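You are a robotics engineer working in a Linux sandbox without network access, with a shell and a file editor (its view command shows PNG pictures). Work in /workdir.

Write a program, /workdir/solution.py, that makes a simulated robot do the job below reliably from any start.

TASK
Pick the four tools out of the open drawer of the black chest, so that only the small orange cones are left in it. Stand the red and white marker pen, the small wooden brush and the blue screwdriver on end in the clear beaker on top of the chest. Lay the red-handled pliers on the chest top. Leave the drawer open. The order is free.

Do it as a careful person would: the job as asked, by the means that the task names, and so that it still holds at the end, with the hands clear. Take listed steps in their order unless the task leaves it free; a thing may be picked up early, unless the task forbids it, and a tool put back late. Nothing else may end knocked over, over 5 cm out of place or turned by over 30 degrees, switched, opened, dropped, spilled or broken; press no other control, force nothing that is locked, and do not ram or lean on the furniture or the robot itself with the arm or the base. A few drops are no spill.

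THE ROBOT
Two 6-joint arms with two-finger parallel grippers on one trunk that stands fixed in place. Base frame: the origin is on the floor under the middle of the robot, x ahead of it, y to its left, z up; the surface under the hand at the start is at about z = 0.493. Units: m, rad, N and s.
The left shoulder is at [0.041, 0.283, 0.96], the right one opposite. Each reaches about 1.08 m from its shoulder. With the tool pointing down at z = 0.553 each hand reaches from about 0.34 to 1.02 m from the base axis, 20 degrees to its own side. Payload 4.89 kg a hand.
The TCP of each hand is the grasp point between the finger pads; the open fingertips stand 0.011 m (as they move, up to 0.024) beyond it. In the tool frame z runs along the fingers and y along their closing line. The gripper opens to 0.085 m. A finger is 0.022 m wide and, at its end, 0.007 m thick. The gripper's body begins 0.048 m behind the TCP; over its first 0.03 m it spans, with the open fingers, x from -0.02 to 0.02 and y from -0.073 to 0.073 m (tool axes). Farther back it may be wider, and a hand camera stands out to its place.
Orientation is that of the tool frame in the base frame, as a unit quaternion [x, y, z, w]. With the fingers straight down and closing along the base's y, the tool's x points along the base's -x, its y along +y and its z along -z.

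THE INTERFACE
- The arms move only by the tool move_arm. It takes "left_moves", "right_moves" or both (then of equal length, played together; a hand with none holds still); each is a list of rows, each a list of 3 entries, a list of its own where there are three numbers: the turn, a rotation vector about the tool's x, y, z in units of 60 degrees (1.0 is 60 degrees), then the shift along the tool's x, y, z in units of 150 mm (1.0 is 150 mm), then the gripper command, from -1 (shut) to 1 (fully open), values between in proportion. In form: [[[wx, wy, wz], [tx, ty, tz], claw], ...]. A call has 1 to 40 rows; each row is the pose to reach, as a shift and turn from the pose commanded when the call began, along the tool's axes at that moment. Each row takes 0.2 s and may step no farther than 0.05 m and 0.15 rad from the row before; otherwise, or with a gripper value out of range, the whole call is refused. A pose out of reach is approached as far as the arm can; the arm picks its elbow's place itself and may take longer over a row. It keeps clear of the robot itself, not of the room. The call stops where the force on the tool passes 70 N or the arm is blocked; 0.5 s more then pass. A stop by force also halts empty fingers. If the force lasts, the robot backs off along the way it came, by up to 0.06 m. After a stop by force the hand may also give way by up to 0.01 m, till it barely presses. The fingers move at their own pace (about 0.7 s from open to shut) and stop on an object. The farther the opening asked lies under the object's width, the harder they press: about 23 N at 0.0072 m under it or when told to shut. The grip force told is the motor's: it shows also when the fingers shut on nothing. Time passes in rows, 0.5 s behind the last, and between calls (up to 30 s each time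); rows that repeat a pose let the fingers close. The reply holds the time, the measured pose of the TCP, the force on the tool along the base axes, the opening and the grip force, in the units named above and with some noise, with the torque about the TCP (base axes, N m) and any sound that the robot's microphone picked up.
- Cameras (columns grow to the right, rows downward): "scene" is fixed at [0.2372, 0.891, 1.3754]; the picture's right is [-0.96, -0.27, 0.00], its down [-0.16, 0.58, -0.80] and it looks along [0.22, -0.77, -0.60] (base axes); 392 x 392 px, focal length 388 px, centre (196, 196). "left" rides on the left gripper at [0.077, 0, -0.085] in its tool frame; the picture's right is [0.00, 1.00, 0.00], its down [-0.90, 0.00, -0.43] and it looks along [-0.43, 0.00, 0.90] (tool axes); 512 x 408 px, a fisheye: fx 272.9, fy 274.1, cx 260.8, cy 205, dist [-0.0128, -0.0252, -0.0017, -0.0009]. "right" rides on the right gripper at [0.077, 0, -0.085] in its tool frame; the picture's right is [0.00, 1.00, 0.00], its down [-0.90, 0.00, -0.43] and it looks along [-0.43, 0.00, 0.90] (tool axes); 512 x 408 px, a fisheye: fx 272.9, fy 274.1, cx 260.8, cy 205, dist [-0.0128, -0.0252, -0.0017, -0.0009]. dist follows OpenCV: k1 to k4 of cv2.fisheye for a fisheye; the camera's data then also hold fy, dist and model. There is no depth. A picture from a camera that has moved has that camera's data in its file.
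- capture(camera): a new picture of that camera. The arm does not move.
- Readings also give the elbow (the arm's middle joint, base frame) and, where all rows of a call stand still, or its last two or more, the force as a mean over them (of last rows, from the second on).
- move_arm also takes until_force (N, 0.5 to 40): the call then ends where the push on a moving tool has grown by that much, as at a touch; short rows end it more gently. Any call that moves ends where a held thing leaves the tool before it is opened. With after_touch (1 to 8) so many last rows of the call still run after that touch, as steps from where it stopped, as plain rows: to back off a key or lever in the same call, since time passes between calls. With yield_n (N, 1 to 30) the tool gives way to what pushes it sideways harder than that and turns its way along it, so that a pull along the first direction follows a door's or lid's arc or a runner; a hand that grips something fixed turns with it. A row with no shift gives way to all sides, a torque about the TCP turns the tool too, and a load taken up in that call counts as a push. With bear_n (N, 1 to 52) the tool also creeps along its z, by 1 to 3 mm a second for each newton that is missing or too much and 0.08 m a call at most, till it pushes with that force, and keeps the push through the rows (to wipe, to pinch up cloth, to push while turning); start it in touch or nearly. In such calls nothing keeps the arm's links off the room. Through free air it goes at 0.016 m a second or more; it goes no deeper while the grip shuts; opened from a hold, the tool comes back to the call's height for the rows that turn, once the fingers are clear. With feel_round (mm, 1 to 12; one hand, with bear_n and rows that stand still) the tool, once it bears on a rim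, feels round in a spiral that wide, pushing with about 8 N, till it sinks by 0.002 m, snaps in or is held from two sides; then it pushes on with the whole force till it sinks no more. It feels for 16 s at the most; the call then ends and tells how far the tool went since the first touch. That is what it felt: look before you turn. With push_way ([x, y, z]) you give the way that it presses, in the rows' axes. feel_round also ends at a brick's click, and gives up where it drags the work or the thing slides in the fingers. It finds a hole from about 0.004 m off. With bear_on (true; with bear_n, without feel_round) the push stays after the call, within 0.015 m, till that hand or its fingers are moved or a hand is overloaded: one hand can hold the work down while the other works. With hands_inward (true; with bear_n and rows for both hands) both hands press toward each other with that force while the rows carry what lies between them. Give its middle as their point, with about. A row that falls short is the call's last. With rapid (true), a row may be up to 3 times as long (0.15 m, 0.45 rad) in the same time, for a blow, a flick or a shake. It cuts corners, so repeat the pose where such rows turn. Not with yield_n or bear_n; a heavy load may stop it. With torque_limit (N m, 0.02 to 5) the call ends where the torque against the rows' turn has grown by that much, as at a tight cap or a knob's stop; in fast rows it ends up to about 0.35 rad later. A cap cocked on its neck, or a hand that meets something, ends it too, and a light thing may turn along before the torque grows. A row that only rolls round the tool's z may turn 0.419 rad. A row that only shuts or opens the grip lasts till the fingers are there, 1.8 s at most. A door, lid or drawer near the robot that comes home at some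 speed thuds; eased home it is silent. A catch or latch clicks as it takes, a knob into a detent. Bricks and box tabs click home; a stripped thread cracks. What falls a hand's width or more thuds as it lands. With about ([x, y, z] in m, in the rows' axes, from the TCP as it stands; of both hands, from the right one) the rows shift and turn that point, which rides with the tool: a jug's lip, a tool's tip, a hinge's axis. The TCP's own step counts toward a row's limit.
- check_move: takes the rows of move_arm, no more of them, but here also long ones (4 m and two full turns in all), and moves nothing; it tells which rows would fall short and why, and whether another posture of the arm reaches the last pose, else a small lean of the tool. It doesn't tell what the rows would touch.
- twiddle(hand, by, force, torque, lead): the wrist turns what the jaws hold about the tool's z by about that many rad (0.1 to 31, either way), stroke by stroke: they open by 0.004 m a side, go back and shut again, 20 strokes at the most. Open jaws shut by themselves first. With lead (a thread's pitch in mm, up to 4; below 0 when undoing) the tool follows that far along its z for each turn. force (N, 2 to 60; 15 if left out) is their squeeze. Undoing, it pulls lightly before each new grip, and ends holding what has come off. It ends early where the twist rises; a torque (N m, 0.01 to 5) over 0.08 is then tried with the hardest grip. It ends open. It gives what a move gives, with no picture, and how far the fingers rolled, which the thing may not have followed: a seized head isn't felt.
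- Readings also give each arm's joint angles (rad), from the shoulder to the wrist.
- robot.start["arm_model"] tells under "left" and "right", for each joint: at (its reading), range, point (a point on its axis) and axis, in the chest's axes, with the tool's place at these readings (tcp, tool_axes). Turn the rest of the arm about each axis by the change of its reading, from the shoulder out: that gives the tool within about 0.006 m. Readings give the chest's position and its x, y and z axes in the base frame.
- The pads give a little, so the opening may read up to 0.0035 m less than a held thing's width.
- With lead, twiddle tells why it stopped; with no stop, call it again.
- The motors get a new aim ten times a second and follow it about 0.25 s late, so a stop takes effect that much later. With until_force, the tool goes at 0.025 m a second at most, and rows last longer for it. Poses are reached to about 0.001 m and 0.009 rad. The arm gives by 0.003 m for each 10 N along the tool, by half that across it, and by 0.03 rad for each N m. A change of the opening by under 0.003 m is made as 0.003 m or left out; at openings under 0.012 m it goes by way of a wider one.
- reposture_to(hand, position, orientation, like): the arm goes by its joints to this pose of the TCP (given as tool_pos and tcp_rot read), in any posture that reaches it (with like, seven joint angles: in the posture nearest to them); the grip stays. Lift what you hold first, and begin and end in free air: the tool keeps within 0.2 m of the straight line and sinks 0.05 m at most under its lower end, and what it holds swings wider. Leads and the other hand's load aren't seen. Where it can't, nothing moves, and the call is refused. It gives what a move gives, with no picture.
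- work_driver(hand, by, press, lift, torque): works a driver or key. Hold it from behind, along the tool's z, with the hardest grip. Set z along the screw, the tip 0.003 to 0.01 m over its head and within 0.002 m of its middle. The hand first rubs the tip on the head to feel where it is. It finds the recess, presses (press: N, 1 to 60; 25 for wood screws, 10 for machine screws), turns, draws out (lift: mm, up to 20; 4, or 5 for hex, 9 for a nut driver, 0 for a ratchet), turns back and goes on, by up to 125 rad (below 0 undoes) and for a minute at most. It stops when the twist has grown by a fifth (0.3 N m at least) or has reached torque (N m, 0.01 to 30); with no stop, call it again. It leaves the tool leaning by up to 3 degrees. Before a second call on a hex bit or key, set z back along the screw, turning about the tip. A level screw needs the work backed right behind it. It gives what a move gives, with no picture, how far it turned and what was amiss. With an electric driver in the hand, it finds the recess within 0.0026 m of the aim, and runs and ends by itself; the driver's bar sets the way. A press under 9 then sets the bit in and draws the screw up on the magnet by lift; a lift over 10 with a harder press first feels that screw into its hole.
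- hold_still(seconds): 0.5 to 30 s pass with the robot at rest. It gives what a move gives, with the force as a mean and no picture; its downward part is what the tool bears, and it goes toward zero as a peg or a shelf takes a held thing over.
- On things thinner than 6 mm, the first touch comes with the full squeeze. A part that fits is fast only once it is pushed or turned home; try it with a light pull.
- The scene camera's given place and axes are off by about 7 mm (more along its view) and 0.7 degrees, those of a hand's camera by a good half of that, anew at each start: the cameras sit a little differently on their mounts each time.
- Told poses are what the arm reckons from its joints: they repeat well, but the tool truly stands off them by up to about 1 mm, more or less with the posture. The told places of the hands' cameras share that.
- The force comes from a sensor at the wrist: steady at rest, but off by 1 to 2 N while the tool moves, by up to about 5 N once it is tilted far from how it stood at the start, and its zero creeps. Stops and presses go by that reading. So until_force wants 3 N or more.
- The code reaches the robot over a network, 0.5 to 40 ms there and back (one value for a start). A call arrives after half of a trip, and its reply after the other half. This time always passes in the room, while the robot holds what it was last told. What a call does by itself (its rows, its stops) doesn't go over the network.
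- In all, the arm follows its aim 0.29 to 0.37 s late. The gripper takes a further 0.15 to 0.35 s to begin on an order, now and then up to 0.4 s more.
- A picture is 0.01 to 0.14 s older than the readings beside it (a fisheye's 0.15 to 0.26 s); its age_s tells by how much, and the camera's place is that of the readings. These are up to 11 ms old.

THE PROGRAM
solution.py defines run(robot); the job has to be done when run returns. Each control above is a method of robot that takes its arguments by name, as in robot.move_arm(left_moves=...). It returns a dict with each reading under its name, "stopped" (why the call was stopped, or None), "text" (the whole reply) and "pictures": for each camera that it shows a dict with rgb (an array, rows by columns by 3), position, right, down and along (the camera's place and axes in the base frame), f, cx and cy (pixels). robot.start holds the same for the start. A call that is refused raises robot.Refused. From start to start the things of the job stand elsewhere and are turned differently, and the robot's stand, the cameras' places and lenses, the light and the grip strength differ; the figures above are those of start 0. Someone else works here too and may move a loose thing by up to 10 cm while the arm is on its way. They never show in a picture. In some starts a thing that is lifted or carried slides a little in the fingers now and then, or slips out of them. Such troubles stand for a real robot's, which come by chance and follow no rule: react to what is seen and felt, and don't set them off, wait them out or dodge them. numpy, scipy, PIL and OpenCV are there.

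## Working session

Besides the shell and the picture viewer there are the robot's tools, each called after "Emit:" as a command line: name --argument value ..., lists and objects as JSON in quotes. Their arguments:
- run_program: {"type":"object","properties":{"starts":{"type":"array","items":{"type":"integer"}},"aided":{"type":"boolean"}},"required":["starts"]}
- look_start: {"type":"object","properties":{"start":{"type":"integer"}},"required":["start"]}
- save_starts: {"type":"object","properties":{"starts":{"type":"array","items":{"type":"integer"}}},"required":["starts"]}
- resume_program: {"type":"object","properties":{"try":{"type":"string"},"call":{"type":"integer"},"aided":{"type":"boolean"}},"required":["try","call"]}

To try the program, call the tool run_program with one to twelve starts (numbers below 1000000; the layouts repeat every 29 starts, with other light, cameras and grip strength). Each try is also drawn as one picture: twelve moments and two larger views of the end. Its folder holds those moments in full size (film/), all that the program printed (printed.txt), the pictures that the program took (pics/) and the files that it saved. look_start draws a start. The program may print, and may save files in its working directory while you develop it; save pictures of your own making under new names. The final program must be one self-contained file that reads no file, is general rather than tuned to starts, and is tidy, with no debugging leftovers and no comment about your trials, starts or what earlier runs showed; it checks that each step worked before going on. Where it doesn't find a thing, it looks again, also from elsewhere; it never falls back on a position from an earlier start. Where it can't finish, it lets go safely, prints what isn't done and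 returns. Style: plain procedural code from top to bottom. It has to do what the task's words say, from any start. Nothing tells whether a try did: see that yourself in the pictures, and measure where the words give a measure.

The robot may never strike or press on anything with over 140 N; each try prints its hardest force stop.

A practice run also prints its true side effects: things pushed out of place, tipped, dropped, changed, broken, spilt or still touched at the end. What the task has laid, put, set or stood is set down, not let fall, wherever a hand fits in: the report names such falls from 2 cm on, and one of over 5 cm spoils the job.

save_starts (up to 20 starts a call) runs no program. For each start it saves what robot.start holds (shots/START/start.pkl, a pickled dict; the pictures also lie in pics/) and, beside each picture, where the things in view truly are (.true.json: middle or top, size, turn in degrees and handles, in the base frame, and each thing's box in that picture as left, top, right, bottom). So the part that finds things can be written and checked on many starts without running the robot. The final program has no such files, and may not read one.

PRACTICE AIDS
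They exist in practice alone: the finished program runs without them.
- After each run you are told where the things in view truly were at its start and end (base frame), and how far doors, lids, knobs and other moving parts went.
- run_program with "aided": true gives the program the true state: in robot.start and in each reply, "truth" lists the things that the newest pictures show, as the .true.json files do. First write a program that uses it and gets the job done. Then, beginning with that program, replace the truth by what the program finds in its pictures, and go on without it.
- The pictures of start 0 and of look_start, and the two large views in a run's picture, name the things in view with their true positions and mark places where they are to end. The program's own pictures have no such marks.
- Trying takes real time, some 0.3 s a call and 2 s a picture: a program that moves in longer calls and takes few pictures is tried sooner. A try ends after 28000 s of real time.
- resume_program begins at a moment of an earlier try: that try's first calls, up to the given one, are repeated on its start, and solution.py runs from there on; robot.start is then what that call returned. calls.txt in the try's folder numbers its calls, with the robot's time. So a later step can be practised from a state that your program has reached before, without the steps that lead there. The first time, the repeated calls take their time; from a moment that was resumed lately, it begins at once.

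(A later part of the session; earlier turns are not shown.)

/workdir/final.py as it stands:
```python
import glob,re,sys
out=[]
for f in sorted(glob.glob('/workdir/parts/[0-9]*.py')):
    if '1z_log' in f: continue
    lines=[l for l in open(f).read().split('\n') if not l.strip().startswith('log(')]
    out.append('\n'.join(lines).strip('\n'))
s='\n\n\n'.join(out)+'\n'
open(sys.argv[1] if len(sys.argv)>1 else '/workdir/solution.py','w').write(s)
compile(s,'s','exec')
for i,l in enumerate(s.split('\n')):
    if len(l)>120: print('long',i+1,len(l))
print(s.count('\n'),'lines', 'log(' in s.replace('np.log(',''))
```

```bash
cd /workdir && sed -n 1061,1640p solution.py
```

```text
        raise Trouble(f"the {name} is not to be seen")


# ---------------------------------------------------------------- planning

def width_at(name, spot):
    discs = outline(name)
    near = discs[np.abs(discs[:, 0] - spot) < 0.011]
    return 2 * (np.abs(near[:, 1]) + near[:, 2]).max()


def make_grip(hand, name, spot, facing, pitch, spare):
    """A pinch across a lying tool, with the fingertips just off the surface.

    The camera's side of the hand looks along facing * u."""
    width, pitch = width_at(name, spot), np.radians(pitch)
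    along, up = np.array([np.cos(pitch), 0, np.sin(pitch)]), np.array([np.sin(pitch), 0, -np.cos(pitch)])
    corner = np.array([-FINGER_HALF_WIDTH * np.sign(pitch), 0.0, finger_reach(width)])
    line = corner + (THICKNESS[name] / 2 - FINGER_GAP) * up + np.outer(np.arange(-0.03, 0.03, 0.0005), along)
    contact = line[(np.abs(line[:, 0]) < FINGER_HALF_WIDTH) & (line[:, 2] < corner[2])].mean(0)
    return seated(Record(hand=hand, name=name, spot=spot, facing=facing, pitch=pitch, width=width, contact=contact,
                         opening=width + spare, slipped=False))


def seated(grip, slid=0.0, swung=0.0):
    """A copy of a grip with the tool's place in the hand, once it has slid outward and swung about the pinch."""
    grip, discs = Record(**vars(grip)), outline(grip.name)
    grip.along = np.array([np.cos(grip.pitch + swung), 0, np.sin(grip.pitch + swung)])
    grip.middle = grip.contact + (slid - grip.facing * grip.spot) * grip.along
    middles = grip.middle + np.outer(grip.facing * discs[:, 0], grip.along) + np.outer(discs[:, 1], [0, 1, 0])
    grip.spheres = np.column_stack([middles, np.minimum(discs[:, 2], THICKNESS[grip.name] / 2)])
    length = max(grip.facing * strip[i] for strip in SHAPES[grip.name] for i in (0, 3)) / 1000
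    grip.foot = grip.middle + length * grip.along
    return grip


def grip_pose(grip, places, yaws):
    """The TCP's poses for this grip on a tool that lies at these places."""
    frames = orient(np.asarray(yaws) + (np.pi if grip.facing < 0 else 0.0), grip.pitch)
    return places - frames @ grip.middle, frames


def grip_room(grip, places, yaws, enough=0.0):
    """The least clearance of the hand on its way in to this grip, for each place of the tool."""
    places, frames = grip_pose(grip, np.reshape(places, (-1, 3)), np.reshape(yaws, -1))
    room = clearance(grip.hand, places, frames, grip.opening, without=(grip.name,), touching=True)
    for share in (1.0, 0.5, 0.25, 0.75):
        left = room > enough
        if left.any():
            on_way = places[left] + share * (hover(places[left], frames[left]) - places[left])
            room[left] = np.minimum(room[left], clearance(grip.hand, on_way, frames[left], grip.opening,
                                                          without=(grip.name,)))
    return room


def carrying_grips(thing):
    options = itertools.product((0.022, 0.012), (0, 15, -15, 30, -30, 45, -45), CARRY_SPOTS[thing.name], HANDS, (1, -1))
    grips = [make_grip(hand, thing.name, spot, facing, pitch, spare + 2 * splay(spot - 0.011, 1, thing.spread))
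             for spare, pitch, spot, hand, facing in options]
    return [grip for grip in grips if grip.opening < FULL_OPENING + 0.004]


def standing_grips(name):
    """Slanted grips near one end, so that a turn of the hand by less than a right angle stands the tool up."""
    return [make_grip(hand, name, spot, -np.sign(spot), pitch, 0.022)
            for hand in HANDS for pitch in (45, 35, 25) for spot in STAND_SPOTS[name]]


def failed_on(thing, attempts):
    """Those of the attempts that were made on a tool as it still lies."""
    return [attempt for attempt, lying in attempts if lying.name == thing.name and displacement(thing, lying) < 0.008]


def usable(grips, thing):
    """Those of the grips that have room at a lying tool: the roomy ones first, else in the order given.

    Grips like one that has failed on the tool as it lies now come last; one that failed twice is left out."""
    failed = failed_on(thing, world.failed)
    kinds = [(grip.hand, grip.spot, grip.pitch) for grip in failed]
    grips = [grip for grip in grips if kinds.count((grip.hand, grip.spot, grip.pitch)) < 2]
    if overhangs(thing):
        grips = [grip for grip in grips if to_chest(lay_out(thing, (grip.spot, 0.0)))[0] > extent(TOP)[0, 0] + 0.012]
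    rooms = [grip_room(grip, thing.place, thing.yaw)[0] for grip in grips]
    ranks = [10 * sum((grip.spot == other.spot) + (grip.pitch == other.pitch) for other in failed)
             - min(int(room / 0.004), 3) for grip, room in zip(grips, rooms)]
    return [grips[i] for i in np.argsort(ranks, kind="stable") if rooms[i] > 0.003]


def free_places(name, surface):
    """Places and yaws at which a tool can lie well clear of everything."""
    low, high = extent(surface)
    grid = from_chest(list(itertools.product(np.arange(low[0] + 0.06, high[0] - 0.05, 0.02),
                                             np.arange(low[1] + 0.08, high[1] - 0.07, 0.03),
                                             [surface + THICKNESS[name] / 2])))
    if surface == TOP:
        grid = grid[np.linalg.norm(grid[:, :2] - world.beaker[:2], axis=1) > 0.22]
    columns, boxes = posts(without=(name,)), furniture()[2:]
    places, yaws = [], []
    for yaw in np.radians(np.arange(0, 360, 15)) + world.chest[2]:
        points = disc_places(outline(name)[::2], grid, np.full(len(grid), yaw))
        local = to_chest(points)
        free = ((local[..., :2] > low + 0.04) & (local[..., :2] < high - 0.04)).all((1, 2))
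        free[free] = (post_gaps(points[free], columns).min((1, 2)) > 0.04) \
            & (box_gaps(local[free], boxes).min((1, 2)) > (0.04 if surface == FLOOR else 0.018))
        places.append(grid[free])
        yaws.append(np.full(free.sum(), yaw))
    return np.vstack(places), np.concatenate(yaws)


def plan_lay(grip, thing, surface, next_grips=(None,), margin=0.015):
    """A free place to lay a tool with this grip, near but away from the cones, where one of the next grips has room."""
    places, yaws = free_places(thing.name, surface)
    to_cones = post_gaps(disc_places(outline(thing.name)[::3], places, yaws), posts(without=TOOLS)).min((1, 2))
    order = np.argsort(np.linalg.norm(places - thing.place, axis=1) + 0.03 * angle_between(yaws, thing.yaw)
                       + 3 * np.maximum(0.10 - to_cones, 0))
    places, yaws = places[order], yaws[order]
    for following in next_grips:
        fit = posture(grip.hand, *grip_pose(grip, places, yaws))[0]
        if following:
            fit &= posture(following.hand, *grip_pose(following, places, yaws))[0]
        for chunk in np.array_split(np.flatnonzero(fit), 1 + fit.sum() // 100):
            if following and len(chunk):
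                chunk = chunk[np.minimum.reduce([grip_room(following, places[chunk] + shift, yaws[chunk], margin)
                                                 for shift in 0.8 * margin * heading(np.arange(3) * 2.1)]) > margin]
            if len(chunk):
                chunk = chunk[grip_room(grip, places[chunk], yaws[chunk], margin) > margin]
            if len(chunk):
                return grip_pose(grip, places[chunk[0]], yaws[chunk[0]])
    return None


def disc_places(discs, places, yaws):
    """The middles of a tool's discs, for any array of its places and yaws."""
    return (places[..., None, :] + discs[:, :1] * heading(yaws)[..., None, :]
            + discs[:, 1:2] * heading(yaws + np.pi / 2)[..., None, :])


def pushes(thing):
    """How a tool slides and swings under pushes at its sides and ends, in steps of 5 mm.

    Returns the tool's places and yaws, the places of the contact, the push's directions, which steps do no harm,
    and which pushes would first swing the pliers open."""
    name, discs = thing.name, outline(thing.name).copy()
    discs[:, 1] += splay(discs[:, 0], discs[:, 1], thing.spread)
    rows = [(*disc, way, way) for disc in discs for way in (np.pi / 2, -np.pi / 2) if abs(disc[0]) > 0.01]
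    rows += [(*disc, way, way + skew) for disc, way in ((discs[0], 0.0), (discs[-1], np.pi))
             for skew in (-0.3, 0.0, 0.3) if disc[1] == 0]
    u, v, radius, inward, force = np.array(rows).T[..., None]
    opening = (v * np.sin(inward) > 0.001)[:, 0] & (thing.spread < 0.18)
    u, v = u - radius * np.cos(inward), v - radius * np.sin(inward)
    spin = (u * np.sin(force) - v * np.cos(force)) / 0.05 ** 2
    step = 0.005 / np.hypot(np.cos(force) - spin * v, np.sin(force) + spin * u)
    yaws = thing.yaw + spin * step * np.arange(15)
    shifts = step[..., None] * heading(yaws + force)
    places = thing.place + np.cumsum(shifts, 1) - shifts
    front, back = drawer_span()
    depth = to_chest(disc_places(discs, places, yaws))[..., 0]
    by_wall = np.maximum((front + discs[:, 2] - depth).max(2), 0) - np.maximum((depth + discs[:, 2] - back).max(2), 0)
    by_wall -= by_wall[:, :1]
    places += by_wall[..., None] * heading(world.chest[2])
    harmless = (np.abs(yaws - thing.yaw) < 1.0) & (by_wall * np.cos(yaws + force - world.chest[2]) > -0.001)
    points = disc_places(discs, places, yaws)
    harmless &= np.abs(to_chest(points)[..., 1]).max(2) < DRAWER_SIDE
    for others, margin in ((posts(without=TOOLS), 0.025), (posts(without=(name,)), 0.005)):
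        gaps = (post_gaps(points, others).min(3) - discs[:, 2]).min(2)
        harmless &= gaps > np.minimum(margin, gaps[:, :1] - 0.002)
    contacts = places + u[..., None] * heading(yaws) + v[..., None] * heading(yaws + np.pi / 2)
    return places, yaws, contacts, heading(yaws + inward), np.logical_and.accumulate(harmless, 1), opening


def pushing_holds(hand, height, top, shunned):
    """Ways to hold the shut hand with its lowest edge at a height over the surface, unlike the shunned pushes.

    For each: the frame, the TCP's offset from a point on the surface, and the pads under top as seen from there."""
    spheres, count = hand_spheres(0.0)
    frames = np.array([orient(world.chest[2] + way * np.pi / 6, tilt) @ turn(UP, twist * np.pi / 2)
                       for tilt in (0.2, 0.4, 0.55, 0.68) for way in range(12) for twist in range(4)])
    for plan in shunned:
        frames = frames[(np.linalg.norm(frames - plan.frame, axis=(1, 2)) > 0.6) | (plan.hand != hand)]
    balls, radii = spheres[:count, :3] @ frames.transpose(0, 2, 1), spheres[:count, 3]
    heights = height - (balls[..., 2] - radii).min(1)
    low = balls[..., 2] + heights[:, None] < top
    middles = (balls * low[..., None]).sum(1) / low.sum(1)[:, None] * [1, 1, 0]
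    return Record(hand=hand, frames=frames, offsets=np.outer(heights, UP) - middles,
                  balls=(balls - middles[:, None]) * low[..., None], radii=radii * low)


def fit_push(both_holds, thing, contacts, ways=None):
    """The roomiest way to lead the shut fingers along the contacts, beside the tool or (without ways) on it."""
    fits = []
    for holds in both_holds:
        paths = contacts * [1, 1, 0] + thing.surface * UP + holds.offsets[:, None]
        rise = hover(0 * UP, holds.frames)
        if ways is not None:
            reach = (np.einsum("hbk,sk->hsb", holds.balls, ways) + holds.radii[:, None]).max(2)
            paths -= (reach + 0.004 * (np.arange(len(ways)) == 0))[..., None] * ways
        checks = [(paths[:, step] + share * rise, (thing.name,), 0.0)
                  for share in (0, 1, 0.5, 0.25, 0.75) for step in (0, -1, len(contacts) // 2)]
        if ways is not None:
            checks += [(paths[:, 0] + share * rise, (), 0.004) for share in (0.0, 0.15)]
        gaps = np.full(len(paths), 0.008)
        for places, without, grace in checks:
            left = gaps > 0.002
            if left.any():
                gaps[left] = np.minimum(gaps[left], grace + clearance(holds.hand, places[left], holds.frames[left], 0.0,
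                                                                      without, touching=True))
        fits += [Record(hand=holds.hand, places=paths[i], frame=holds.frames[i], gap=gaps[i], pressing=ways is None)
                 for i in np.flatnonzero(gaps > 0.002)]
    return max(fits, key=lambda fit: fit.gap - 0.01 * fit.frame[2, 2], default=None)


def plan_push(thing):
    """The push with shut fingers that best brings a tool out to where it can be gripped; or None."""
    name, thickness = thing.name, THICKNESS[thing.name]
    lane = np.mean(drawer_span())
    places, yaws, contacts, ways, harmless, opening = pushes(thing)
    index, last = np.nonzero(harmless & np.isin(np.arange(15), (0, 4, 7, 10, 14)))
    grips = [grip for grip in carrying_grips(thing) if grip.opening > grip.width + 0.02 and abs(grip.pitch) < 0.6]
    room = np.max([clearance(grip.hand, *grip_pose(grip, places[index, last], yaws[index, last]), grip.opening,
                             (name,), touching=True) for grip in grips], 0)
    sideways = np.abs(ways[index, 0] @ heading(thing.yaw + np.pi / 2))
    worth = np.minimum(room, 0.024) + 0.012 * sideways - 0.2 * np.abs(to_chest(places[index, last])[:, 0] - lane)
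    worth -= 0.025 * opening[index]
    shunned = failed_on(thing, world.pushed)
    holds = [pushing_holds(hand, 0.35 * thickness - 0.0018, max(thickness, 0.011), shunned) for hand in HANDS]
    for option in np.argsort(0.0001 * last - worth):
        if last[option] and (name not in DRAW_SPOTS or room[option] > 0.008 and sideways[option] > 0.5):
            steps = index[option], slice(last[option] + 1)
            plan = fit_push(holds, thing, contacts[steps], ways[steps])
            if plan:
                plan.goal = places[steps][-1]
                return plan
    way = heading(world.chest[2]) * np.sign(lane - to_chest(thing.place)[0])
    holds = [pushing_holds(hand, thickness, thickness + 0.0045, shunned) for hand in HANDS]
    for begin, spot in itertools.product((-0.003, 0.0, 0.002, 0.004), DRAW_SPOTS.get(name, ())):
        plan = fit_push(holds, thing, lay_out(thing, (spot, 0.0)) + np.outer(np.linspace(begin, 0.035, 8), way))
        if plan:
            plan.goal = thing.place + 0.025 * way
            return plan
    return None


def standing_pose(grip, bearing, foot, lean):
    """The TCP's pose with the held tool's far end at foot and its top leaning by the level vector lean (rad)."""
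    slant = np.arctan2(grip.along[2], grip.along[0])
    frame = turn(np.cross(UP, lean), 1.0) @ orient(bearing + np.pi, slant - np.pi / 2)
    return foot - frame @ grip.foot, frame


def plan_stand(grip, held_back=0.0):
    """How to stand a held tool in the beaker, leaning toward the rim apart from the others; or None.

    The plan's poses: over the beaker's mouth, in its mouth, and standing. Where room or reach is short, the rod's
    top is held back toward the robot on the way in."""
    centre, radius, taken = world.beaker * [1, 1, 0], THICKNESS[grip.name] / 2, list(world.stood.values())
    rim = world.beaker + BEAKER_RADIUS * heading(np.linspace(0, 2 * np.pi, 48))
    obstacles = np.vstack([rim] + [centre + heading(side) * (0.028 + 0.2 * (z - BEAKER_RIM)) + z * UP
                                   for side in taken for z in np.linspace(BEAKER_RIM, STOOD_TOP - 0.006, 5)])
    sizes = np.where(np.arange(len(obstacles)) < len(rim), 0.002, 0.008)
    release = grip.width + (0.022, 0.014, 0.010)[len(taken)]
    hand_parts, _ = hand_spheres(release)
    off_centre = min(FOOT_OFFSETS[grip.name][len(taken)] + 0.004 * len(world.blocked), 0.024 - radius)
    lean = (BEAKER_BORE - radius - 0.004 - off_centre) / (BEAKER_RIM - BEAKER_BOTTOM)
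    out = centre - world.base[grip.hand]
    plans = []
    for bearing in np.arctan2(out[1], out[0]) + np.radians([0, 15, -15, 30, -30, 45, -45, 60, -60]):
        for side in bearing + np.radians(np.arange(0, 360, 30)):
            aside, back = off_centre * heading(side), -held_back * heading(bearing)
            poses = [standing_pose(grip, bearing, centre + 0.6 * aside + (STOOD_TOP + 0.015) * UP, back),
                     standing_pose(grip, bearing, centre + 0.6 * aside + (BEAKER_RIM - 0.01) * UP, back),
                     standing_pose(grip, bearing, centre + aside + BEAKER_BOTTOM * UP, lean * heading(side))]
            parts = poses[-1][0] + hand_parts[:, :3] @ poses[-1][1].T
            near = (np.linalg.norm(parts[:, None] - obstacles, axis=2) - hand_parts[:, 3:] - sizes).min()
            apart = min([angle_between(side, other + np.pi * across) + 0.7 * across
                         for other in taken for across in (0, 1)], default=0)
            retried = sum(max(1 - angle_between(side, other), 0) for other in world.blocked)
            off_far_side = abs(angle_between(side, bearing) - 1.0) * (len(taken) < 2)
            worth = 2 * min(near, 0.008) + 0.012 * apart - 0.025 * retried - 0.01 * off_far_side
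            plans.append(Record(poses=poses, side=side, bearing=bearing, near=near, worth=worth, release=release))
    places, frames = [np.array([pose[i] for plan in plans for pose in plan.poses]) for i in (0, 1)]
    rooms = clearance(grip.hand, places, frames, release, without=("beaker",)).reshape(-1, 3).min(1)
    for plan, room in zip(plans, rooms):
        plan.worth += min(room, 0.02)
    plans = [plan for plan, room in zip(plans, rooms) if room > 0.008]
    if not plans and not held_back:
        return plan_stand(grip, 0.2)
    return max(plans, key=lambda plan: round(plan.worth, 3), default=None)


def final_grips(name):
    """The standing grips that leave the fingers most room at the beaker, and reach it even if the rod swings."""
    options = [(grip, plan.near) for grip in standing_grips(name) for plan in [plan_stand(grip)] if plan]
    options = [(grip, near) for grip, near in options if plan_stand(seated(grip, 0.0, 0.2))] or options
    enough = min(0.007, max([near for _, near in options], default=0) - 0.002)
    return [grip for grip, near in options if near > enough]


# ---------------------------------------------------------------- handling

def touch_down(hand, place, frame, beyond=0.005):
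    """Lower the hand to a pose until it touches. Returns how far above the pose that was, or None."""
    stopped = slide(hand, place + 0.005 * UP, frame, 0.004, until_force=4) \
        or slide(hand, place - beyond * UP, frame, 0.0008, until_force=3)
    return pose_of(hand)[0][2] - place[2] if stopped else None


def sight(hand, name):
    """Look at a tool from close by and note where it lies now. Returns how far that is from where it was."""
    before = world.lying[name]
    lose(name, before.place)
    note(snap(hand), before.surface, before)
    if name not in world.lying:
        world.doubted.append(before)
        raise Trouble(f"the {name} is not where it was")
    return displacement(world.lying[name], before)


def push(name, plan):
    hand, thing = plan.hand, world.lying[name]
    world.pushed.append((plan, thing))
    bring(hand, hover(plan.places[0], plan.frame), plan.frame, 0.0)
    for seen in spot(contrast_view(snap(hand), thing.surface), thing):
        if seen.name == name and displacement(seen, thing) > 0.015:
            lose(name, seen.place)
            raise Trouble(f"the {name} is not where it was")
    if plan.pressing:
        early = touch_down(hand, plan.places[0], plan.frame, 0.006)
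        if early is not None and early < 0.005:
            places = np.linspace(plan.places[0], plan.places[-1], 18) + early * UP
            follow(hand, places, [plan.frame] * 18, bear_n=4, push_way=(-UP @ plan.frame).tolist())
    else:
        slide(hand, plan.places[0], plan.frame, 0.003, until_force=4)
        early = pose_of(hand)[0][2] - plan.places[0][2]
        if early < THICKNESS[name] / 2:
            follow(hand, plan.places[1:] + max(early, 0) * UP, [plan.frame] * (len(plan.places) - 1), until_force=12)
            slide(hand, pose_of(hand)[0] + 0.003 * unit(plan.places[-2] - plan.places[-1]))
    back_off(hand)
    lose(name, (thing.place + plan.goal) / 2)


def has_slipped(grip):
    return grip.slipped or opening_of(grip.hand) < 0.3 * grip.width


def check_hold(grip):
    if has_slipped(grip):
        raise Trouble(f"the {grip.name} slipped out of the fingers")


def pick(grip):
    hand, name = grip.hand, grip.name
    thing = world.lying[name]
    place, frame = grip_pose(grip, thing.place, thing.yaw)
    world.failed.append((grip, thing))
    bring(hand, hover(place, frame), frame, grip.opening)
    moved = sight(hand, name)
    thing = world.lying[name]
    if moved > 0.015 or grip_room(grip, thing.place, thing.yaw)[0] < 0.001:
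        raise Trouble(f"the {name} lies otherwise than planned")
    place, frame = grip_pose(grip, thing.place, thing.yaw)
    slide(hand, hover(place, frame), frame)
    sink = FINGER_GAP - (finger_reach(grip.width) - finger_reach(grip.opening)) * frame[2, 2]
    early = touch_down(hand, place - sink * UP, frame)
    lose(name, thing.place)
    if early is None or abs(early) > 0.0035:
        back_off(hand)
        raise Trouble(f"the fingers did not meet the surface beside the {name}")
    slide(hand, place + early * UP, frame, 0.004)
    set_opening(hand, 0.0)
    if not 0.35 * grip.width < opening_of(hand) < grip.width + 0.008:
        set_opening(hand, grip.opening)
        back_off(hand)
        raise Trouble(f"the fingers missed the {name}")
    world.held[hand] = grip
    world.failed.pop()
    stopped = slide(hand, place + 0.012 * UP, frame, 0.004) or slide(hand, hover(place, frame), frame)
    check_hold(grip)
    if stopped:
        raise Trouble(f"the {name} could not be lifted")


def as_laid(grip, surface):
    """The held tool's record, as if it were let go here."""
    place, frame = pose_of(grip.hand)
    along = grip.facing * frame @ grip.along
    return Record(name=grip.name, place=place + frame @ grip.middle, yaw=np.arctan2(along[1], along[0]), spread=0.0,
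                  surface=surface, score=0, seen=0, steepness=0)


def lay(grip, place, frame, surface):
    """Set the held tool down and see that it lies there."""
    hand, name = grip.hand, grip.name
    travel(hand, hover(place, frame), frame)
    early = touch_down(hand, place, frame)
    check_hold(grip)
    if early is not None and early > 0.006:
        slide(hand, place, frame, 0.002, until_force=8)
    world.lying[name] = as_laid(grip, surface)
    set_opening(hand, grip.opening)
    del world.held[hand]
    back_off(hand)
    sight(hand, name)


def aim_at_beaker(grip):
    """Look at the beaker, wherever it stands by now, and at how the rod sits in the fingers; plan the way in."""
    plan = plan_stand(grip)
    bearings = (plan.bearing if plan else 0.0) + np.array([0.0, -0.4, 0.4])
    picture = look(grip.hand, world.beaker - 0.02 * UP, bearings + np.pi, (-42, -30, -18), (0.31, 0.35))
    if picture is None or not sight_beaker(picture, 0.12):
        picture = find_beaker(grip.hand)
    check_hold(grip)
    plan = plan_stand(seated(grip, *spot_held(picture, grip)))
    if plan is None:
        raise Trouble(f"the {grip.name} cannot be brought to the beaker")
    return plan


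def lower_into_beaker(grip, plan):
    """Whether the held tool went in through the rim and down to the bottom; if not, it is drawn up again."""
    hand, aim = grip.hand, world.beaker
    over, inside, standing = plan.poses
    travel(hand, *over)
    if not slide(hand, *inside, 0.004, until_force=3) and sight_beaker(snap(hand), 0.02, 0.17) \
            and np.linalg.norm(world.beaker - aim) < 0.009:
        early = touch_down(hand, standing[0] + 0.6 * (world.beaker - aim), standing[1], 0.02)
        if early is not None and early < (0.018 if len(world.blocked) < 3 else 0.035) and not has_slipped(grip):
            return True
        world.blocked.append(plan.side)
        slide(hand, *inside, 0.005)
    slide(hand, *over, 0.005)
    check_hold(grip)
    return False


def stand(grip):
    """Stand the held rod in the beaker. If the others hide it there, make sure that it lies nowhere near."""
    hand, name = grip.hand, grip.name
    for _ in range(4):
        plan = aim_at_beaker(grip)
        if lower_into_beaker(grip, plan):
            break
    else:
        world.tries[name] += 10
        raise Trouble(f"the {name} does not go into the beaker")
    set_opening(hand, plan.release)
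    del world.held[hand]
    world.stood[name], world.blocked = plan.side, []
    place, frame = pose_of(hand)
    slide(hand, place - 0.05 * frame[:, 2], step=0.005)
    slide(hand, place - 0.10 * frame[:, 2])
    picture = snap(hand)
    if not (sight_beaker(picture, 0.03, 0.17) and seen_standing(picture, name, 0.2) or find_standing(name)):
        if look_for(name, search_views(world.beaker)[:6]):
            del world.stood[name]
            raise Trouble(f"the {name} fell beside the beaker")


def advance(name):
    """Take the next step with a tool: deliver it if it can be gripped for that, else bring it to lie better."""
    if name not in world.lying:
        return search(name)
    thing = world.lying[name]
    finals = [] if name == "pliers" else final_grips(name)
    if name != "pliers" and not finals:
        world.tries[name] += 6
        find_beaker(nearest_hand(world.beaker))
        raise Trouble(f"there is no way to stand the {name} in the beaker")
    for grip in usable(finals, thing):
        pick(grip)
        stand(grip)
        world.done.add(name)
        return
    grips = usable(carrying_grips(thing), thing)
    upright = [grip for grip in carrying_grips(thing) if grip.pitch == 0][:1]
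    onward = (TOP, [None]) if name == "pliers" else (FLOOR, finals)
    for (surface, next_grips), margin in ((onward, 0.015), (onward, 0.008), ((FLOOR, upright), 0.015)):
        for grip in grips[:6]:
            goal = plan_lay(grip, thing, surface, next_grips, margin)
            if goal:
                pick(grip)
                lay(grip, *goal, surface)
                if surface == TOP:
                    world.done.add(name)
                return
    plan = plan_push(thing) if thing.surface == FLOOR else None
    if plan is None:
        world.tries[name] += 6
        lose(name, thing.place)
        raise Trouble(f"there is no way to get at the {name}")
    push(name, plan)


def empty_hands():
    """After trouble: note what has slipped, and lay what is still held back in the drawer."""
    for hand, grip in list(world.held.items()):
        thing = as_laid(grip, FLOOR)
        if has_slipped(grip):
            del world.held[hand]
            lose(grip.name, thing.place)
        else:
            goal = plan_lay(grip, thing, FLOOR)
            if goal is None:
                raise Trouble(f"there is no place to lay the {grip.name}")
            lay(grip, *goal, FLOOR)


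# ---------------------------------------------------------------- the job

def first_pictures():
    return [as_picture(hand, world.robot.start["pictures"][hand], FULL_OPENING) for hand in HANDS]


def survey():
    """Find the chest, the beaker and what lies in the drawer, and calibrate both hand cameras."""
    world.chest, world.cones = find_chest(first_pictures()), []
    find_beaker("right")
    overviews = [calibrate(hand, target) for hand, target in zip(HANDS, drawer_overviews())]
    world.chest = find_chest(first_pictures(), world.chest)
    world.lying = {}
    for picture in overviews:
        note(picture)
    world.calibrated = True


def try_steps(*steps):
    """Run the steps in turn; if one does not work out, say why and leave the rest."""
    try:
        for step in steps:
            step()
    except (Trouble, world.robot.Refused) as trouble:
        print(trouble)


def work():
    """Work on one tool at a time; one that resists is left for later."""
    while open_names := [name for name in TOOLS if name not in world.done and world.tries[name] < 40]:
        name = min(open_names, key=lambda name: world.tries[name] // 14)
        world.tries[name] += 1
        try_steps(empty_hands, functools.partial(advance, name))


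def let_go():
    """The last resort: set what is still held down on whatever lies under it."""
    for hand, grip in list(world.held.items()):
        slide(hand, pose_of(hand)[0] * [1, 1, 0] + FLOOR * UP, step=0.004, until_force=4)
        set_opening(hand, grip.opening)
        del world.held[hand]
        back_off(hand)


def run(robot):
    world.robot, world.reading, world.active, world.calibrated = robot, robot.start, None, False
    world.base = {h: np.add(robot.start["arm_model"][h]["point"][0], robot.start["chest position"]) for h in HANDS}
    world.mount = {hand: np.zeros(6) for hand in HANDS}
    world.asked = {hand: FULL_OPENING for hand in HANDS}
    world.cones, world.beaker, world.done = [], None, set()
    world.failed, world.pushed, world.blocked, world.doubted = [], [], [], []
    world.lying, world.last_seen, world.held, world.stood = {}, {}, {}, {}
    world.tries = dict.fromkeys(TOOLS, 0)
    for _ in range(3):
        try_steps(survey)
        if world.calibrated:
            work()
            break
    try_steps(empty_hands)
    try_steps(let_go, park_both)
    for name in TOOLS:
        if name not in world.done:
            print(f"not done: the {name}")
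```

Emit:
run_program --starts '[208,209,210,211,212,213,214,215,216,217,229,230]' --aided false

```text
start 208: the program ran to its end; ended at 706 s after 237 calls; force stops 0; side effects: none; picture: runs/020_start208/film.png
truly, at the start (base frame, m): precision screwdriver middle [0.619, -0.235, 0.5], turned -90.0 degrees; lab beaker middle [0.985, 0.04, 0.867], turned 76.0 degrees; dusting brush middle [0.667, 0.193, 0.498], turned -73.0 degrees; marker pen middle [0.584, 0.146, 0.502], turned -106.0 degrees; pliers middle [0.822, -0.016, 0.501], turned -111.0 degrees; black chest top top [1.055, 0.205, 0.82], turned -90.0 degrees
truly, at the end (base frame, m): precision screwdriver middle [0.978, 0.017, 0.898], turned -61.0 degrees; lab beaker middle [0.985, 0.04, 0.867], turned 76.0 degrees; dusting brush middle [0.973, 0.061, 0.889], turned 132.0 degrees; marker pen middle [0.999, 0.055, 0.891], turned -140.0 degrees; pliers middle [0.925, -0.168, 0.828], turned -135.0 degrees; black chest top top [1.055, 0.205, 0.82], turned -90.0 degrees
truly, parts that move: top black chest drawer slides from 0 (shut) to 343 (open) mm: 0 at the start, 0 to 0 on the way, -0 at the end; second black chest drawer slides from 0 (shut) to 343 (open) mm: 340 at the start, 340 to 340.2 on the way, 340.2 at the end; screwdriver swivel top turns from 0 (shut) to 360 (open) degrees: 0 at the start, -0.5 to 5.8 on the way, 5.8 at the end; third black chest drawer slides from 0 (shut) to 343 (open) mm: 0 at the start, 0 to 0 on the way, 0 at the end
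the right hand stopped on its way: stopped in row 26 (right hand): the held thing left the tool; the commanded pose is now the measured one
the left hand stopped on its way: stopped in row 16 (left hand): the held thing left the tool; the commanded pose is now the measured one

start 209: the program ran to its end; ended at 688 s after 214 calls; force stops 0; side effects: none; picture: runs/020_start209/film.png
truly, at the start (base frame, m): precision screwdriver middle [0.618, -0.185, 0.5], turned -90.0 degrees; lab beaker middle [0.984, 0.069, 0.867], turned 117.0 degrees; dusting brush middle [0.84, 0.055, 0.498], turned 88.0 degrees; marker pen middle [0.606, 0.17, 0.502], turned -8.0 degrees; pliers middle [0.823, -0.127, 0.501], turned -76.0 degrees; black chest top top [1.055, 0.255, 0.82], turned -90.0 degrees
truly, at the end (base frame, m): precision screwdriver middle [0.966, 0.055, 0.897], turned -47.0 degrees; lab beaker middle [0.984, 0.069, 0.867], turned 117.0 degrees; dusting brush middle [1.009, 0.067, 0.89], turned 58.0 degrees; marker pen middle [0.978, 0.089, 0.891], turned -81.0 degrees; pliers middle [0.929, -0.159, 0.828], turned -59.0 degrees; black chest top top [1.055, 0.255, 0.82], turned -90.0 degrees
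truly, parts that move: top black chest drawer slides from 0 (shut) to 343 (open) mm: 0 at the start, 0 to 0 on the way, 0 at the end; second black chest drawer slides from 0 (shut) to 343 (open) mm: 340 at the start, 340 to 340.1 on the way, 340.1 at the end; screwdriver swivel top turns from 0 (shut) to 360 (open) degrees: 0 at the start, 0 to 0 on the way, -0 at the end

start 210: the program ran to its end; ended at 656 s after 220 calls; force stops 0; side effects: none; picture: runs/020_start210/film.png
truly, at the start (base frame, m): precision screwdriver middle [0.569, -0.135, 0.5], turned -90.0 degrees; lab beaker middle [0.932, 0.091, 0.867], turned 143.0 degrees; dusting brush middle [0.527, 0.407, 0.498], turned 68.0 degrees; marker pen middle [0.531, 0.249, 0.502], turned -61.0 degrees; pliers middle [0.759, 0.212, 0.501], turned 104.0 degrees; black chest top top [1.005, 0.305, 0.82], turned -90.0 degrees
truly, at the end (base frame, m): precision screwdriver middle [0.908, 0.098, 0.9], turned -14.0 degrees; lab beaker middle [0.932, 0.091, 0.867], turned 143.0 degrees; dusting brush middle [0.936, 0.072, 0.889], turned -101.0 degrees; marker pen middle [0.946, 0.104, 0.891], turned -147.0 degrees; pliers middle [0.904, -0.121, 0.828], turned 165.0 degrees; black chest top top [1.005, 0.305, 0.82], turned -90.0 degrees
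truly, parts that move: top black chest drawer slides from 0 (shut) to 343 (open) mm: 0 at the start, 0 to 0 on the way, 0 at the end; second black chest drawer slides from 0 (shut) to 343 (open) mm: 340 at the start, 340 to 340.1 on the way, 340.1 at the end; screwdriver swivel top turns from 0 (shut) to 360 (open) degrees: 0 at the start, -5.7 to 0 on the way, -5.7 at the end
the fingers missed the brush
the right hand stopped on its way: stopped in row 5 (right hand): the held thing left the tool; the commanded pose is now the measured one

start 211: the program ran to its end; ended at 822 s after 256 calls; force stops 0; side effects: none; picture: runs/020_start211/film.png
truly, at the start (base frame, m): precision screwdriver middle [0.619, -0.235, 0.5], turned -90.0 degrees; lab beaker middle [0.884, -0.3, 0.867], turned 21.0 degrees; dusting brush middle [0.607, 0.285, 0.498], turned 154.0 degrees; marker pen middle [0.545, 0.113, 0.502], turned -90.0 degrees; pliers middle [0.774, 0.071, 0.501], turned -114.0 degrees; black chest top top [1.055, 0.205, 0.82], turned -90.0 degrees
truly, at the end (base frame, m): precision screwdriver middle [0.903, -0.313, 0.896], turned -68.0 degrees; lab beaker middle [0.884, -0.299, 0.867], turned 21.0 degrees; dusting brush middle [0.888, -0.279, 0.888], turned 100.0 degrees; marker pen middle [0.871, -0.303, 0.891], turned 116.0 degrees; pliers middle [0.907, 0.064, 0.828], turned -105.0 degrees; black chest top top [1.055, 0.205, 0.82], turned -90.0 degrees
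truly, parts that move: screwdriver swivel top turns from 0 (shut) to 360 (open) degrees: 0 at the start, 0 to 0 on the way, 0 at the end; top black chest drawer slides from 0 (shut) to 343 (open) mm: 0 at the start, 0 to 0 on the way, 0 at the end; second black chest drawer slides from 0 (shut) to 343 (open) mm: 340 at the start, 339.9 to 340 on the way, 339.9 at the end; third black chest drawer slides from 0 (shut) to 343 (open) mm: 0 at the start, 0 to 0 on the way, 0 at the end
there is no way to get at the marker
the brush lies otherwise than planned
the brush slipped out of the fingers
the left hand stopped on its way: stopped in row 32 (left hand): the held thing left the tool; the commanded pose is now the measured one
the left hand stopped on its way: stopped in row 7 (left hand): the held thing left the tool; the commanded pose is now the measured one

start 212: the program ran to its end; ended at 710 s after 238 calls; force stops 0; side effects: none; picture: runs/020_start212/film.png
truly, at the start (base frame, m): precision screwdriver middle [0.619, -0.185, 0.5], turned -90.0 degrees; lab beaker middle [0.918, -0.188, 0.867], turned 74.0 degrees; dusting brush middle [0.671, 0.325, 0.498], turned 167.0 degrees; marker pen middle [0.592, 0.224, 0.502], turned 87.0 degrees; pliers middle [0.75, 0.179, 0.501], turned 86.0 degrees; black chest top top [1.055, 0.255, 0.82], turned -90.0 degrees
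truly, at the end (base frame, m): precision screwdriver middle [0.898, -0.176, 0.896], turned -60.0 degrees; lab beaker middle [0.918, -0.188, 0.867], turned 74.0 degrees; dusting brush middle [0.912, -0.209, 0.889], turned -115.0 degrees; marker pen middle [0.936, -0.181, 0.891], turned -160.0 degrees; pliers middle [0.924, 0.18, 0.828], turned 90.0 degrees; black chest top top [1.055, 0.255, 0.82], turned -90.0 degrees
truly, parts that move: screwdriver swivel top turns from 0 (shut) to 360 (open) degrees: 0 at the start, 0 to 0 on the way, -0 at the end; top black chest drawer slides from 0 (shut) to 343 (open) mm: 0 at the start, 0 to 0 on the way, 0 at the end; second black chest drawer slides from 0 (shut) to 343 (open) mm: 340 at the start, 340 to 340.1 on the way, 340.1 at the end; third black chest drawer slides from 0 (shut) to 343 (open) mm: 0 at the start, 0 to 0 on the way, 0 at the end
the left hand stopped on its way: stopped in row 4 (left hand): the held thing left the tool; the commanded pose is now the measured one
the left hand stopped on its way: stopped in row 20 (left hand): the held thing left the tool; the commanded pose is now the measured one
the brush slipped out of the fingers

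start 213: the program ran to its end; ended at 721 s after 244 calls; force stops 0; side effects: none; picture: runs/020_start213/film.png
truly, at the start (base frame, m): precision screwdriver middle [0.618, -0.235, 0.5], turned -90.0 degrees; lab beaker middle [1.01, -0.199, 0.867], turned 57.0 degrees; dusting brush middle [0.618, 0.273, 0.498], turned 178.0 degrees; marker pen middle [0.567, 0.186, 0.502], turned -67.0 degrees; pliers middle [0.781, -0.176, 0.501], turned 128.0 degrees; black chest top top [1.055, 0.205, 0.82], turned -90.0 degrees
truly, at the end (base frame, m): precision screwdriver middle [0.99, -0.209, 0.897], turned -92.0 degrees; lab beaker middle [1.01, -0.199, 0.867], turned 57.0 degrees; dusting brush middle [1.029, -0.209, 0.889], turned -33.0 degrees; marker pen middle [1.015, -0.178, 0.891], turned -109.0 degrees; pliers middle [0.924, 0.011, 0.828], turned 106.0 degrees; black chest top top [1.055, 0.205, 0.82], turned -90.0 degrees
truly, parts that move: top black chest drawer slides from 0 (shut) to 343 (open) mm: 0 at the start, 0 to 0 on the way, 0 at the end; second black chest drawer slides from 0 (shut) to 343 (open) mm: 340 at the start, 340 to 340 on the way, 340 at the end; screwdriver swivel top turns from 0 (shut) to 360 (open) degrees: 0 at the start, 0 to 0 on the way, -0 at the end; third black chest drawer slides from 0 (shut) to 343 (open) mm: 0 at the start, 0 to 0 on the way, 0 at the end
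the left hand stopped on its way: stopped in row 17 (left hand): the held thing left the tool; the commanded pose is now the measured one
the right hand stopped on its way: stopped in row 9 (right hand): the held thing left the tool; the commanded pose is now the measured one
the right hand stopped on its way: stopped in row 38 (right hand): the held thing left the tool; the commanded pose is now the measured one
the left hand stopped on its way: stopped in row 11 (left hand): the held thing left the tool; the commanded pose is now the measured one

start 214: the program ran to its end; ended at 640 s after 209 calls; force stops 0; side effects: none; picture: runs/020_start214/film.png
truly, at the start (base frame, m): precision screwdriver middle [0.618, -0.185, 0.5], turned -90.0 degrees; lab beaker middle [0.914, 0.107, 0.867], turned -92.0 degrees; dusting brush middle [0.808, 0.24, 0.498], turned 95.0 degrees; marker pen middle [0.61, 0.177, 0.502], turned -27.0 degrees; pliers middle [0.819, -0.111, 0.501], turned 128.0 degrees; black chest top top [1.055, 0.255, 0.82], turned -90.0 degrees
truly, at the end (base frame, m): precision screwdriver middle [0.893, 0.094, 0.897], turned -58.0 degrees; lab beaker middle [0.914, 0.107, 0.867], turned -92.0 degrees; dusting brush middle [0.939, 0.098, 0.89], turned 29.0 degrees; marker pen middle [0.916, 0.125, 0.891], turned -93.0 degrees; pliers middle [0.937, -0.118, 0.828], turned 120.0 degrees; black chest top top [1.055, 0.255, 0.82], turned -90.0 degrees
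truly, parts that move: screwdriver swivel top turns from 0 (shut) to 360 (open) degrees: 0 at the start, 0 to 0 on the way, -0 at the end; top black chest drawer slides from 0 (shut) to 343 (open) mm: 0 at the start, 0 to 0 on the way, 0 at the end; second black chest drawer slides from 0 (shut) to 343 (open) mm: 340 at the start, 340 to 340 on the way, 340 at the end
the fingers missed the marker

start 215: the program ran to its end; ended at 926 s after 309 calls; force stops 0; side effects: none; picture: runs/020_start215/film.png
truly, at the start (base frame, m): precision screwdriver middle [0.418, -0.185, 0.5], turned -90.0 degrees; lab beaker middle [0.915, -0.105, 0.867], turned 164.0 degrees; dusting brush middle [0.608, 0.293, 0.498], turned 33.0 degrees; marker pen middle [0.401, 0.236, 0.502], turned -155.0 degrees; pliers middle [0.57, -0.226, 0.501], turned -50.0 degrees; black chest top top [0.855, 0.255, 0.82], turned -90.0 degrees; dish cloth middle [0.866, -0.672, 1.101], its own corners [[0.7, -0.524, 1.101], [0.719, -0.826, 1.102], [1.022, -0.813, 1.101], [1.003, -0.511, 1.103]], 100% lying open
truly, at the end (base frame, m): precision screwdriver middle [0.89, -0.11, 0.896], turned -99.0 degrees; lab beaker middle [0.915, -0.105, 0.867], turned 164.0 degrees; dusting brush middle [0.918, -0.124, 0.889], turned -93.0 degrees; marker pen middle [0.918, -0.087, 0.892], turned -95.0 degrees; pliers middle [0.729, -0.248, 0.828], turned -60.0 degrees; black chest top top [0.855, 0.255, 0.82], turned -90.0 degrees
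truly, parts that move: top black chest drawer slides from 0 (shut) to 343 (open) mm: 0 at the start, 0 to 0 on the way, 0 at the end; second black chest drawer slides from 0 (shut) to 343 (open) mm: 340 at the start, 339.9 to 340 on the way, 339.9 at the end; screwdriver swivel top turns from 0 (shut) to 360 (open) degrees: 0 at the start, 0 to 0 on the way, -0 at the end; third black chest drawer slides from 0 (shut) to 343 (open) mm: 0 at the start, 0 to 0 on the way, 0 at the end
the fingers did not meet the surface beside the marker
the marker slipped out of the fingers
the right hand stopped on its way: stopped in row 8 (right hand): the held thing left the tool; the commanded pose is now the measured one
the marker slipped out of the fingers
the right hand stopped on its way: stopped in row 4 (right hand): the held thing left the tool; the commanded pose is now the measured one
the brush is not where it was
the screwdriver slipped out of the fingers

start 216: the program ran to its end; ended at 696 s after 233 calls; force stops 0; side effects: none; picture: runs/020_start216/film.png
truly, at the start (base frame, m): precision screwdriver middle [0.618, -0.185, 0.5], turned -90.0 degrees; lab beaker middle [0.977, -0.058, 0.867], turned -79.0 degrees; dusting brush middle [0.771, 0.245, 0.498], turned -22.0 degrees; marker pen middle [0.615, 0.164, 0.502], turned 37.0 degrees; pliers middle [0.732, -0.133, 0.501], turned -174.0 degrees; black chest top top [1.055, 0.255, 0.82], turned -90.0 degrees
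truly, at the end (base frame, m): precision screwdriver middle [0.956, -0.065, 0.895], turned -93.0 degrees; lab beaker middle [0.977, -0.058, 0.867], turned -79.0 degrees; dusting brush middle [0.991, -0.076, 0.889], turned -69.0 degrees; marker pen middle [0.982, -0.041, 0.891], turned -100.0 degrees; pliers middle [0.909, 0.175, 0.828], turned -105.0 degrees; black chest top top [1.055, 0.255, 0.82], turned -90.0 degrees
truly, parts that move: screwdriver swivel top turns from 0 (shut) to 360 (open) degrees: 0 at the start, 0 to 0 on the way, 0 at the end; top black chest drawer slides from 0 (shut) to 343 (open) mm: 0 at the start, 0 to 0 on the way, 0 at the end; second black chest drawer slides from 0 (shut) to 343 (open) mm: 340 at the start, 340 to 340 on the way, 340 at the end; third black chest drawer slides from 0 (shut) to 343 (open) mm: 0 at the start, 0 to 0 on the way, 0 at the end
the marker slipped out of the fingers
the right hand stopped on its way: stopped in row 6 (right hand): the held thing left the tool; the commanded pose is now the measured one

start 217: the program ran to its end; ended at 820 s after 279 calls; force stops 0; side effects: none; picture: runs/020_start217/film.png
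truly, at the start (base frame, m): precision screwdriver middle [0.618, -0.235, 0.5], turned -90.0 degrees; lab beaker middle [0.986, -0.355, 0.867], turned 167.0 degrees; dusting brush middle [0.748, 0.205, 0.498], turned 16.0 degrees; marker pen middle [0.598, 0.158, 0.502], turned -46.0 degrees; pliers middle [0.798, -0.006, 0.501], turned 93.0 degrees; black chest top top [1.055, 0.205, 0.82], turned -90.0 degrees
truly, at the end (base frame, m): precision screwdriver middle [0.963, -0.345, 0.897], turned -115.0 degrees; lab beaker middle [0.986, -0.355, 0.867], turned 167.0 degrees; dusting brush middle [0.98, -0.375, 0.889], turned -120.0 degrees; marker pen middle [1.002, -0.348, 0.891], turned -167.0 degrees; pliers middle [0.938, -0.106, 0.828], turned 135.0 degrees; black chest top top [1.055, 0.205, 0.82], turned -90.0 degrees
truly, parts that move: top black chest drawer slides from 0 (shut) to 343 (open) mm: 0 at the start, 0 to 0 on the way, 0 at the end; second black chest drawer slides from 0 (shut) to 343 (open) mm: 340 at the start, 340 to 340 on the way, 340 at the end; screwdriver swivel top turns from 0 (shut) to 360 (open) degrees: 0 at the start, -1.1 to 0 on the way, -1.1 at the end; third black chest drawer slides from 0 (shut) to 343 (open) mm: 0 at the start, 0 to 0 on the way, 0 at the end
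the marker slipped out of the fingers
the brush lies otherwise than planned
the brush slipped out of the fingers
the screwdriver lies otherwise than planned
the screwdriver slipped out of the fingers
the screwdriver slipped out of the fingers

start 229: the program ran to its end; ended at 890 s after 304 calls; force stops 0; side effects: none; picture: runs/020_start229/film.png
truly, at the start (base frame, m): precision screwdriver middle [0.569, -0.235, 0.5], turned -90.0 degrees; lab beaker middle [1.002, -0.249, 0.867], turned 144.0 degrees; dusting brush middle [0.748, 0.154, 0.498], turned 12.0 degrees; marker pen middle [0.545, 0.139, 0.502], turned -143.0 degrees; pliers middle [0.75, -0.236, 0.501], turned -68.0 degrees; black chest top top [1.005, 0.205, 0.82], turned -90.0 degrees
truly, at the end (base frame, m): precision screwdriver middle [0.977, -0.247, 0.898], turned 26.0 degrees; lab beaker middle [1.002, -0.249, 0.867], turned 144.0 degrees; dusting brush middle [1.021, -0.261, 0.888], turned -19.0 degrees; marker pen middle [1.012, -0.231, 0.891], turned -124.0 degrees; pliers middle [0.855, -0.052, 0.828], turned -105.0 degrees; black chest top top [1.005, 0.205, 0.82], turned -90.0 degrees
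truly, parts that move: top black chest drawer slides from 0 (shut) to 343 (open) mm: 0 at the start, 0 to 0 on the way, 0 at the end; second black chest drawer slides from 0 (shut) to 343 (open) mm: 340 at the start, 340 to 340 on the way, 340 at the end; screwdriver swivel top turns from 0 (shut) to 360 (open) degrees: 0 at the start, 0 to 0.5 on the way, 0.4 at the end; third black chest drawer slides from 0 (shut) to 343 (open) mm: 0 at the start, 0 to 0 on the way, 0 at the end
the fingers did not meet the surface beside the pliers
the brush slipped out of the fingers
the brush slipped out of the fingers
the right hand stopped on its way: stopped in row 1 (right hand): the held thing left the tool; the commanded pose is now the measured one
the left hand stopped on its way: stopped in row 12 (left hand): the held thing left the tool; the commanded pose is now the measured one
the right hand stopped on its way: stopped in row 5 (right hand): the held thing left the tool; the commanded pose is now the measured one
the screwdriver slipped out of the fingers

start 230: the program ran to its end; ended at 635 s after 209 calls; force stops 0; side effects: none; picture: runs/020_start230/film.png
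truly, at the start (base frame, m): precision screwdriver middle [0.568, -0.185, 0.5], turned -90.0 degrees; lab beaker middle [1.017, 0.006, 0.867], turned 160.0 degrees; dusting brush middle [0.705, 0.192, 0.498], turned -11.0 degrees; marker pen middle [0.524, 0.196, 0.502], turned -101.0 degrees; pliers middle [0.731, -0.128, 0.501], turned 8.0 degrees; black chest top top [1.005, 0.255, 0.82], turned -90.0 degrees
truly, at the end (base frame, m): precision screwdriver middle [1.019, -0.005, 0.888], turned -31.0 degrees; lab beaker middle [1.016, 0.006, 0.867], turned 161.0 degrees; dusting brush middle [1.005, -0.001, 0.884], turned -165.0 degrees; marker pen middle [1.02, 0.026, 0.891], turned -128.0 degrees; pliers middle [0.88, -0.185, 0.828], turned -60.0 degrees; black chest top top [1.005, 0.255, 0.82], turned -90.0 degrees
truly, parts that move: top black chest drawer slides from 0 (shut) to 343 (open) mm: 0 at the start, 0 to 0 on the way, 0 at the end; second black chest drawer slides from 0 (shut) to 343 (open) mm: 340 at the start, 340 to 340 on the way, 340 at the end; screwdriver swivel top turns from 0 (shut) to 360 (open) degrees: 0 at the start, -58.6 to 0 on the way, -58.6 at the end; third black chest drawer slides from 0 (shut) to 343 (open) mm: 0 at the start, 0 to 0 on the way, 0 at the end
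the left hand stopped on its way: stopped in row 26 (left hand): the held thing left the tool; the commanded pose is now the measured one
```

View /workdir/runs/020_start230/film.png

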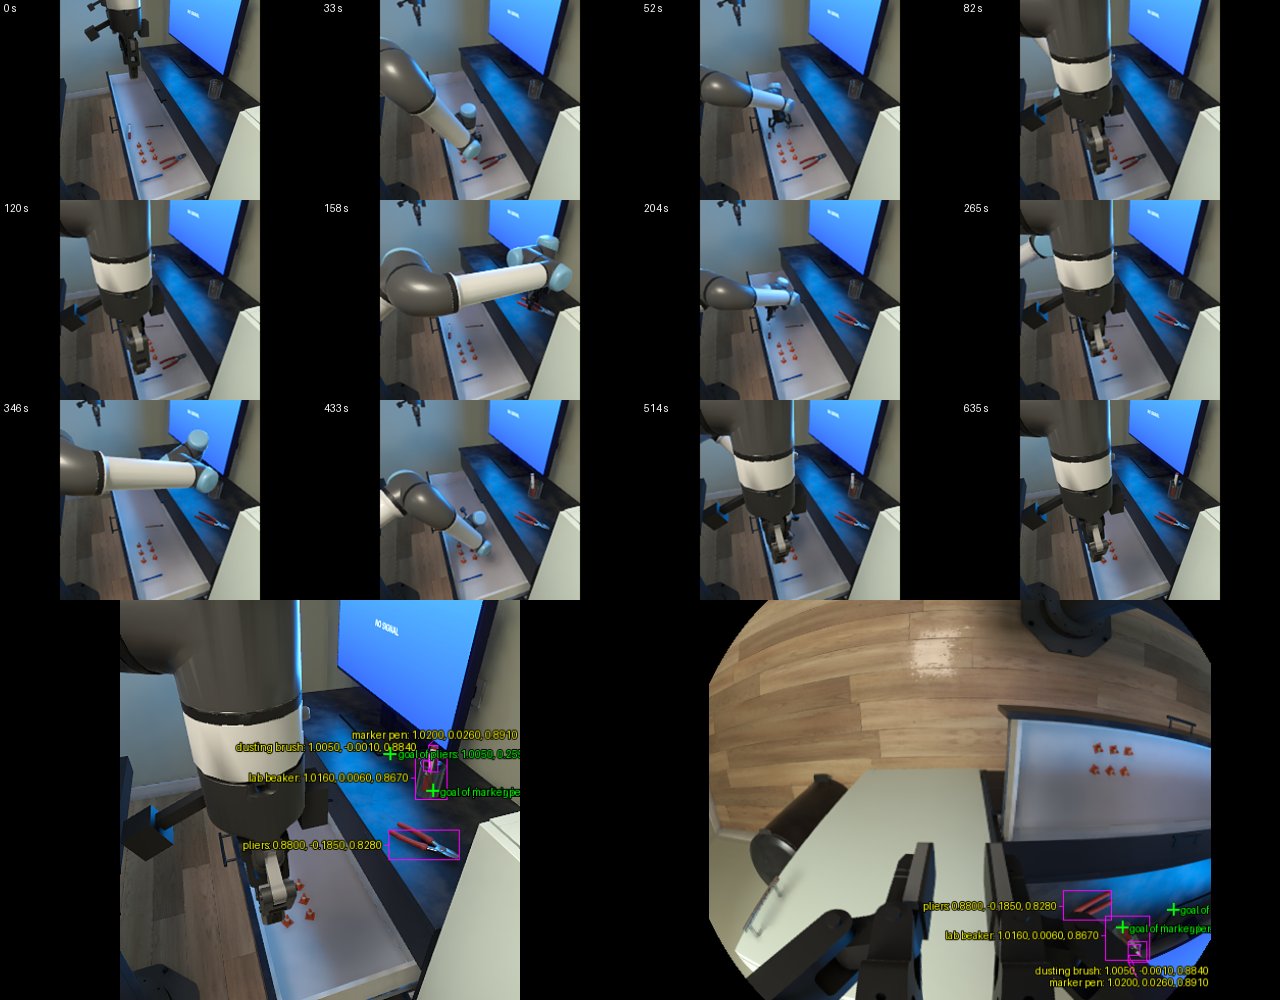

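```bash
cd /workdir && ls runs | tail -15 && ls runs/020_start230 runs/020_start230/film && ls runs/020_start230/pics | tail -6 && python3 final.py /tmp/check.py && cmp /tmp/check.py solution.py && echo same
```

```text
018_start180
018_start185
019_start172
020_start208
020_start209
020_start210
020_start211
020_start212
020_start213
020_start214
020_start215
020_start216
020_start217
020_start229
020_start230
runs/020_start230:
calls.txt
film
film.png
pics
printed.txt
solution.py

runs/020_start230/film:
00_0s.png
01_33s.png
02_52s.png
03_82s.png
04_120s.png
05_158s.png
06_204s.png
07_265s.png
08_346s.png
09_433s.png
10_514s.png
11_635s.png
236_right.json
236_right.png
241_right.json
241_right.png
248_right.json
248_right.png
1630 lines True
same
```

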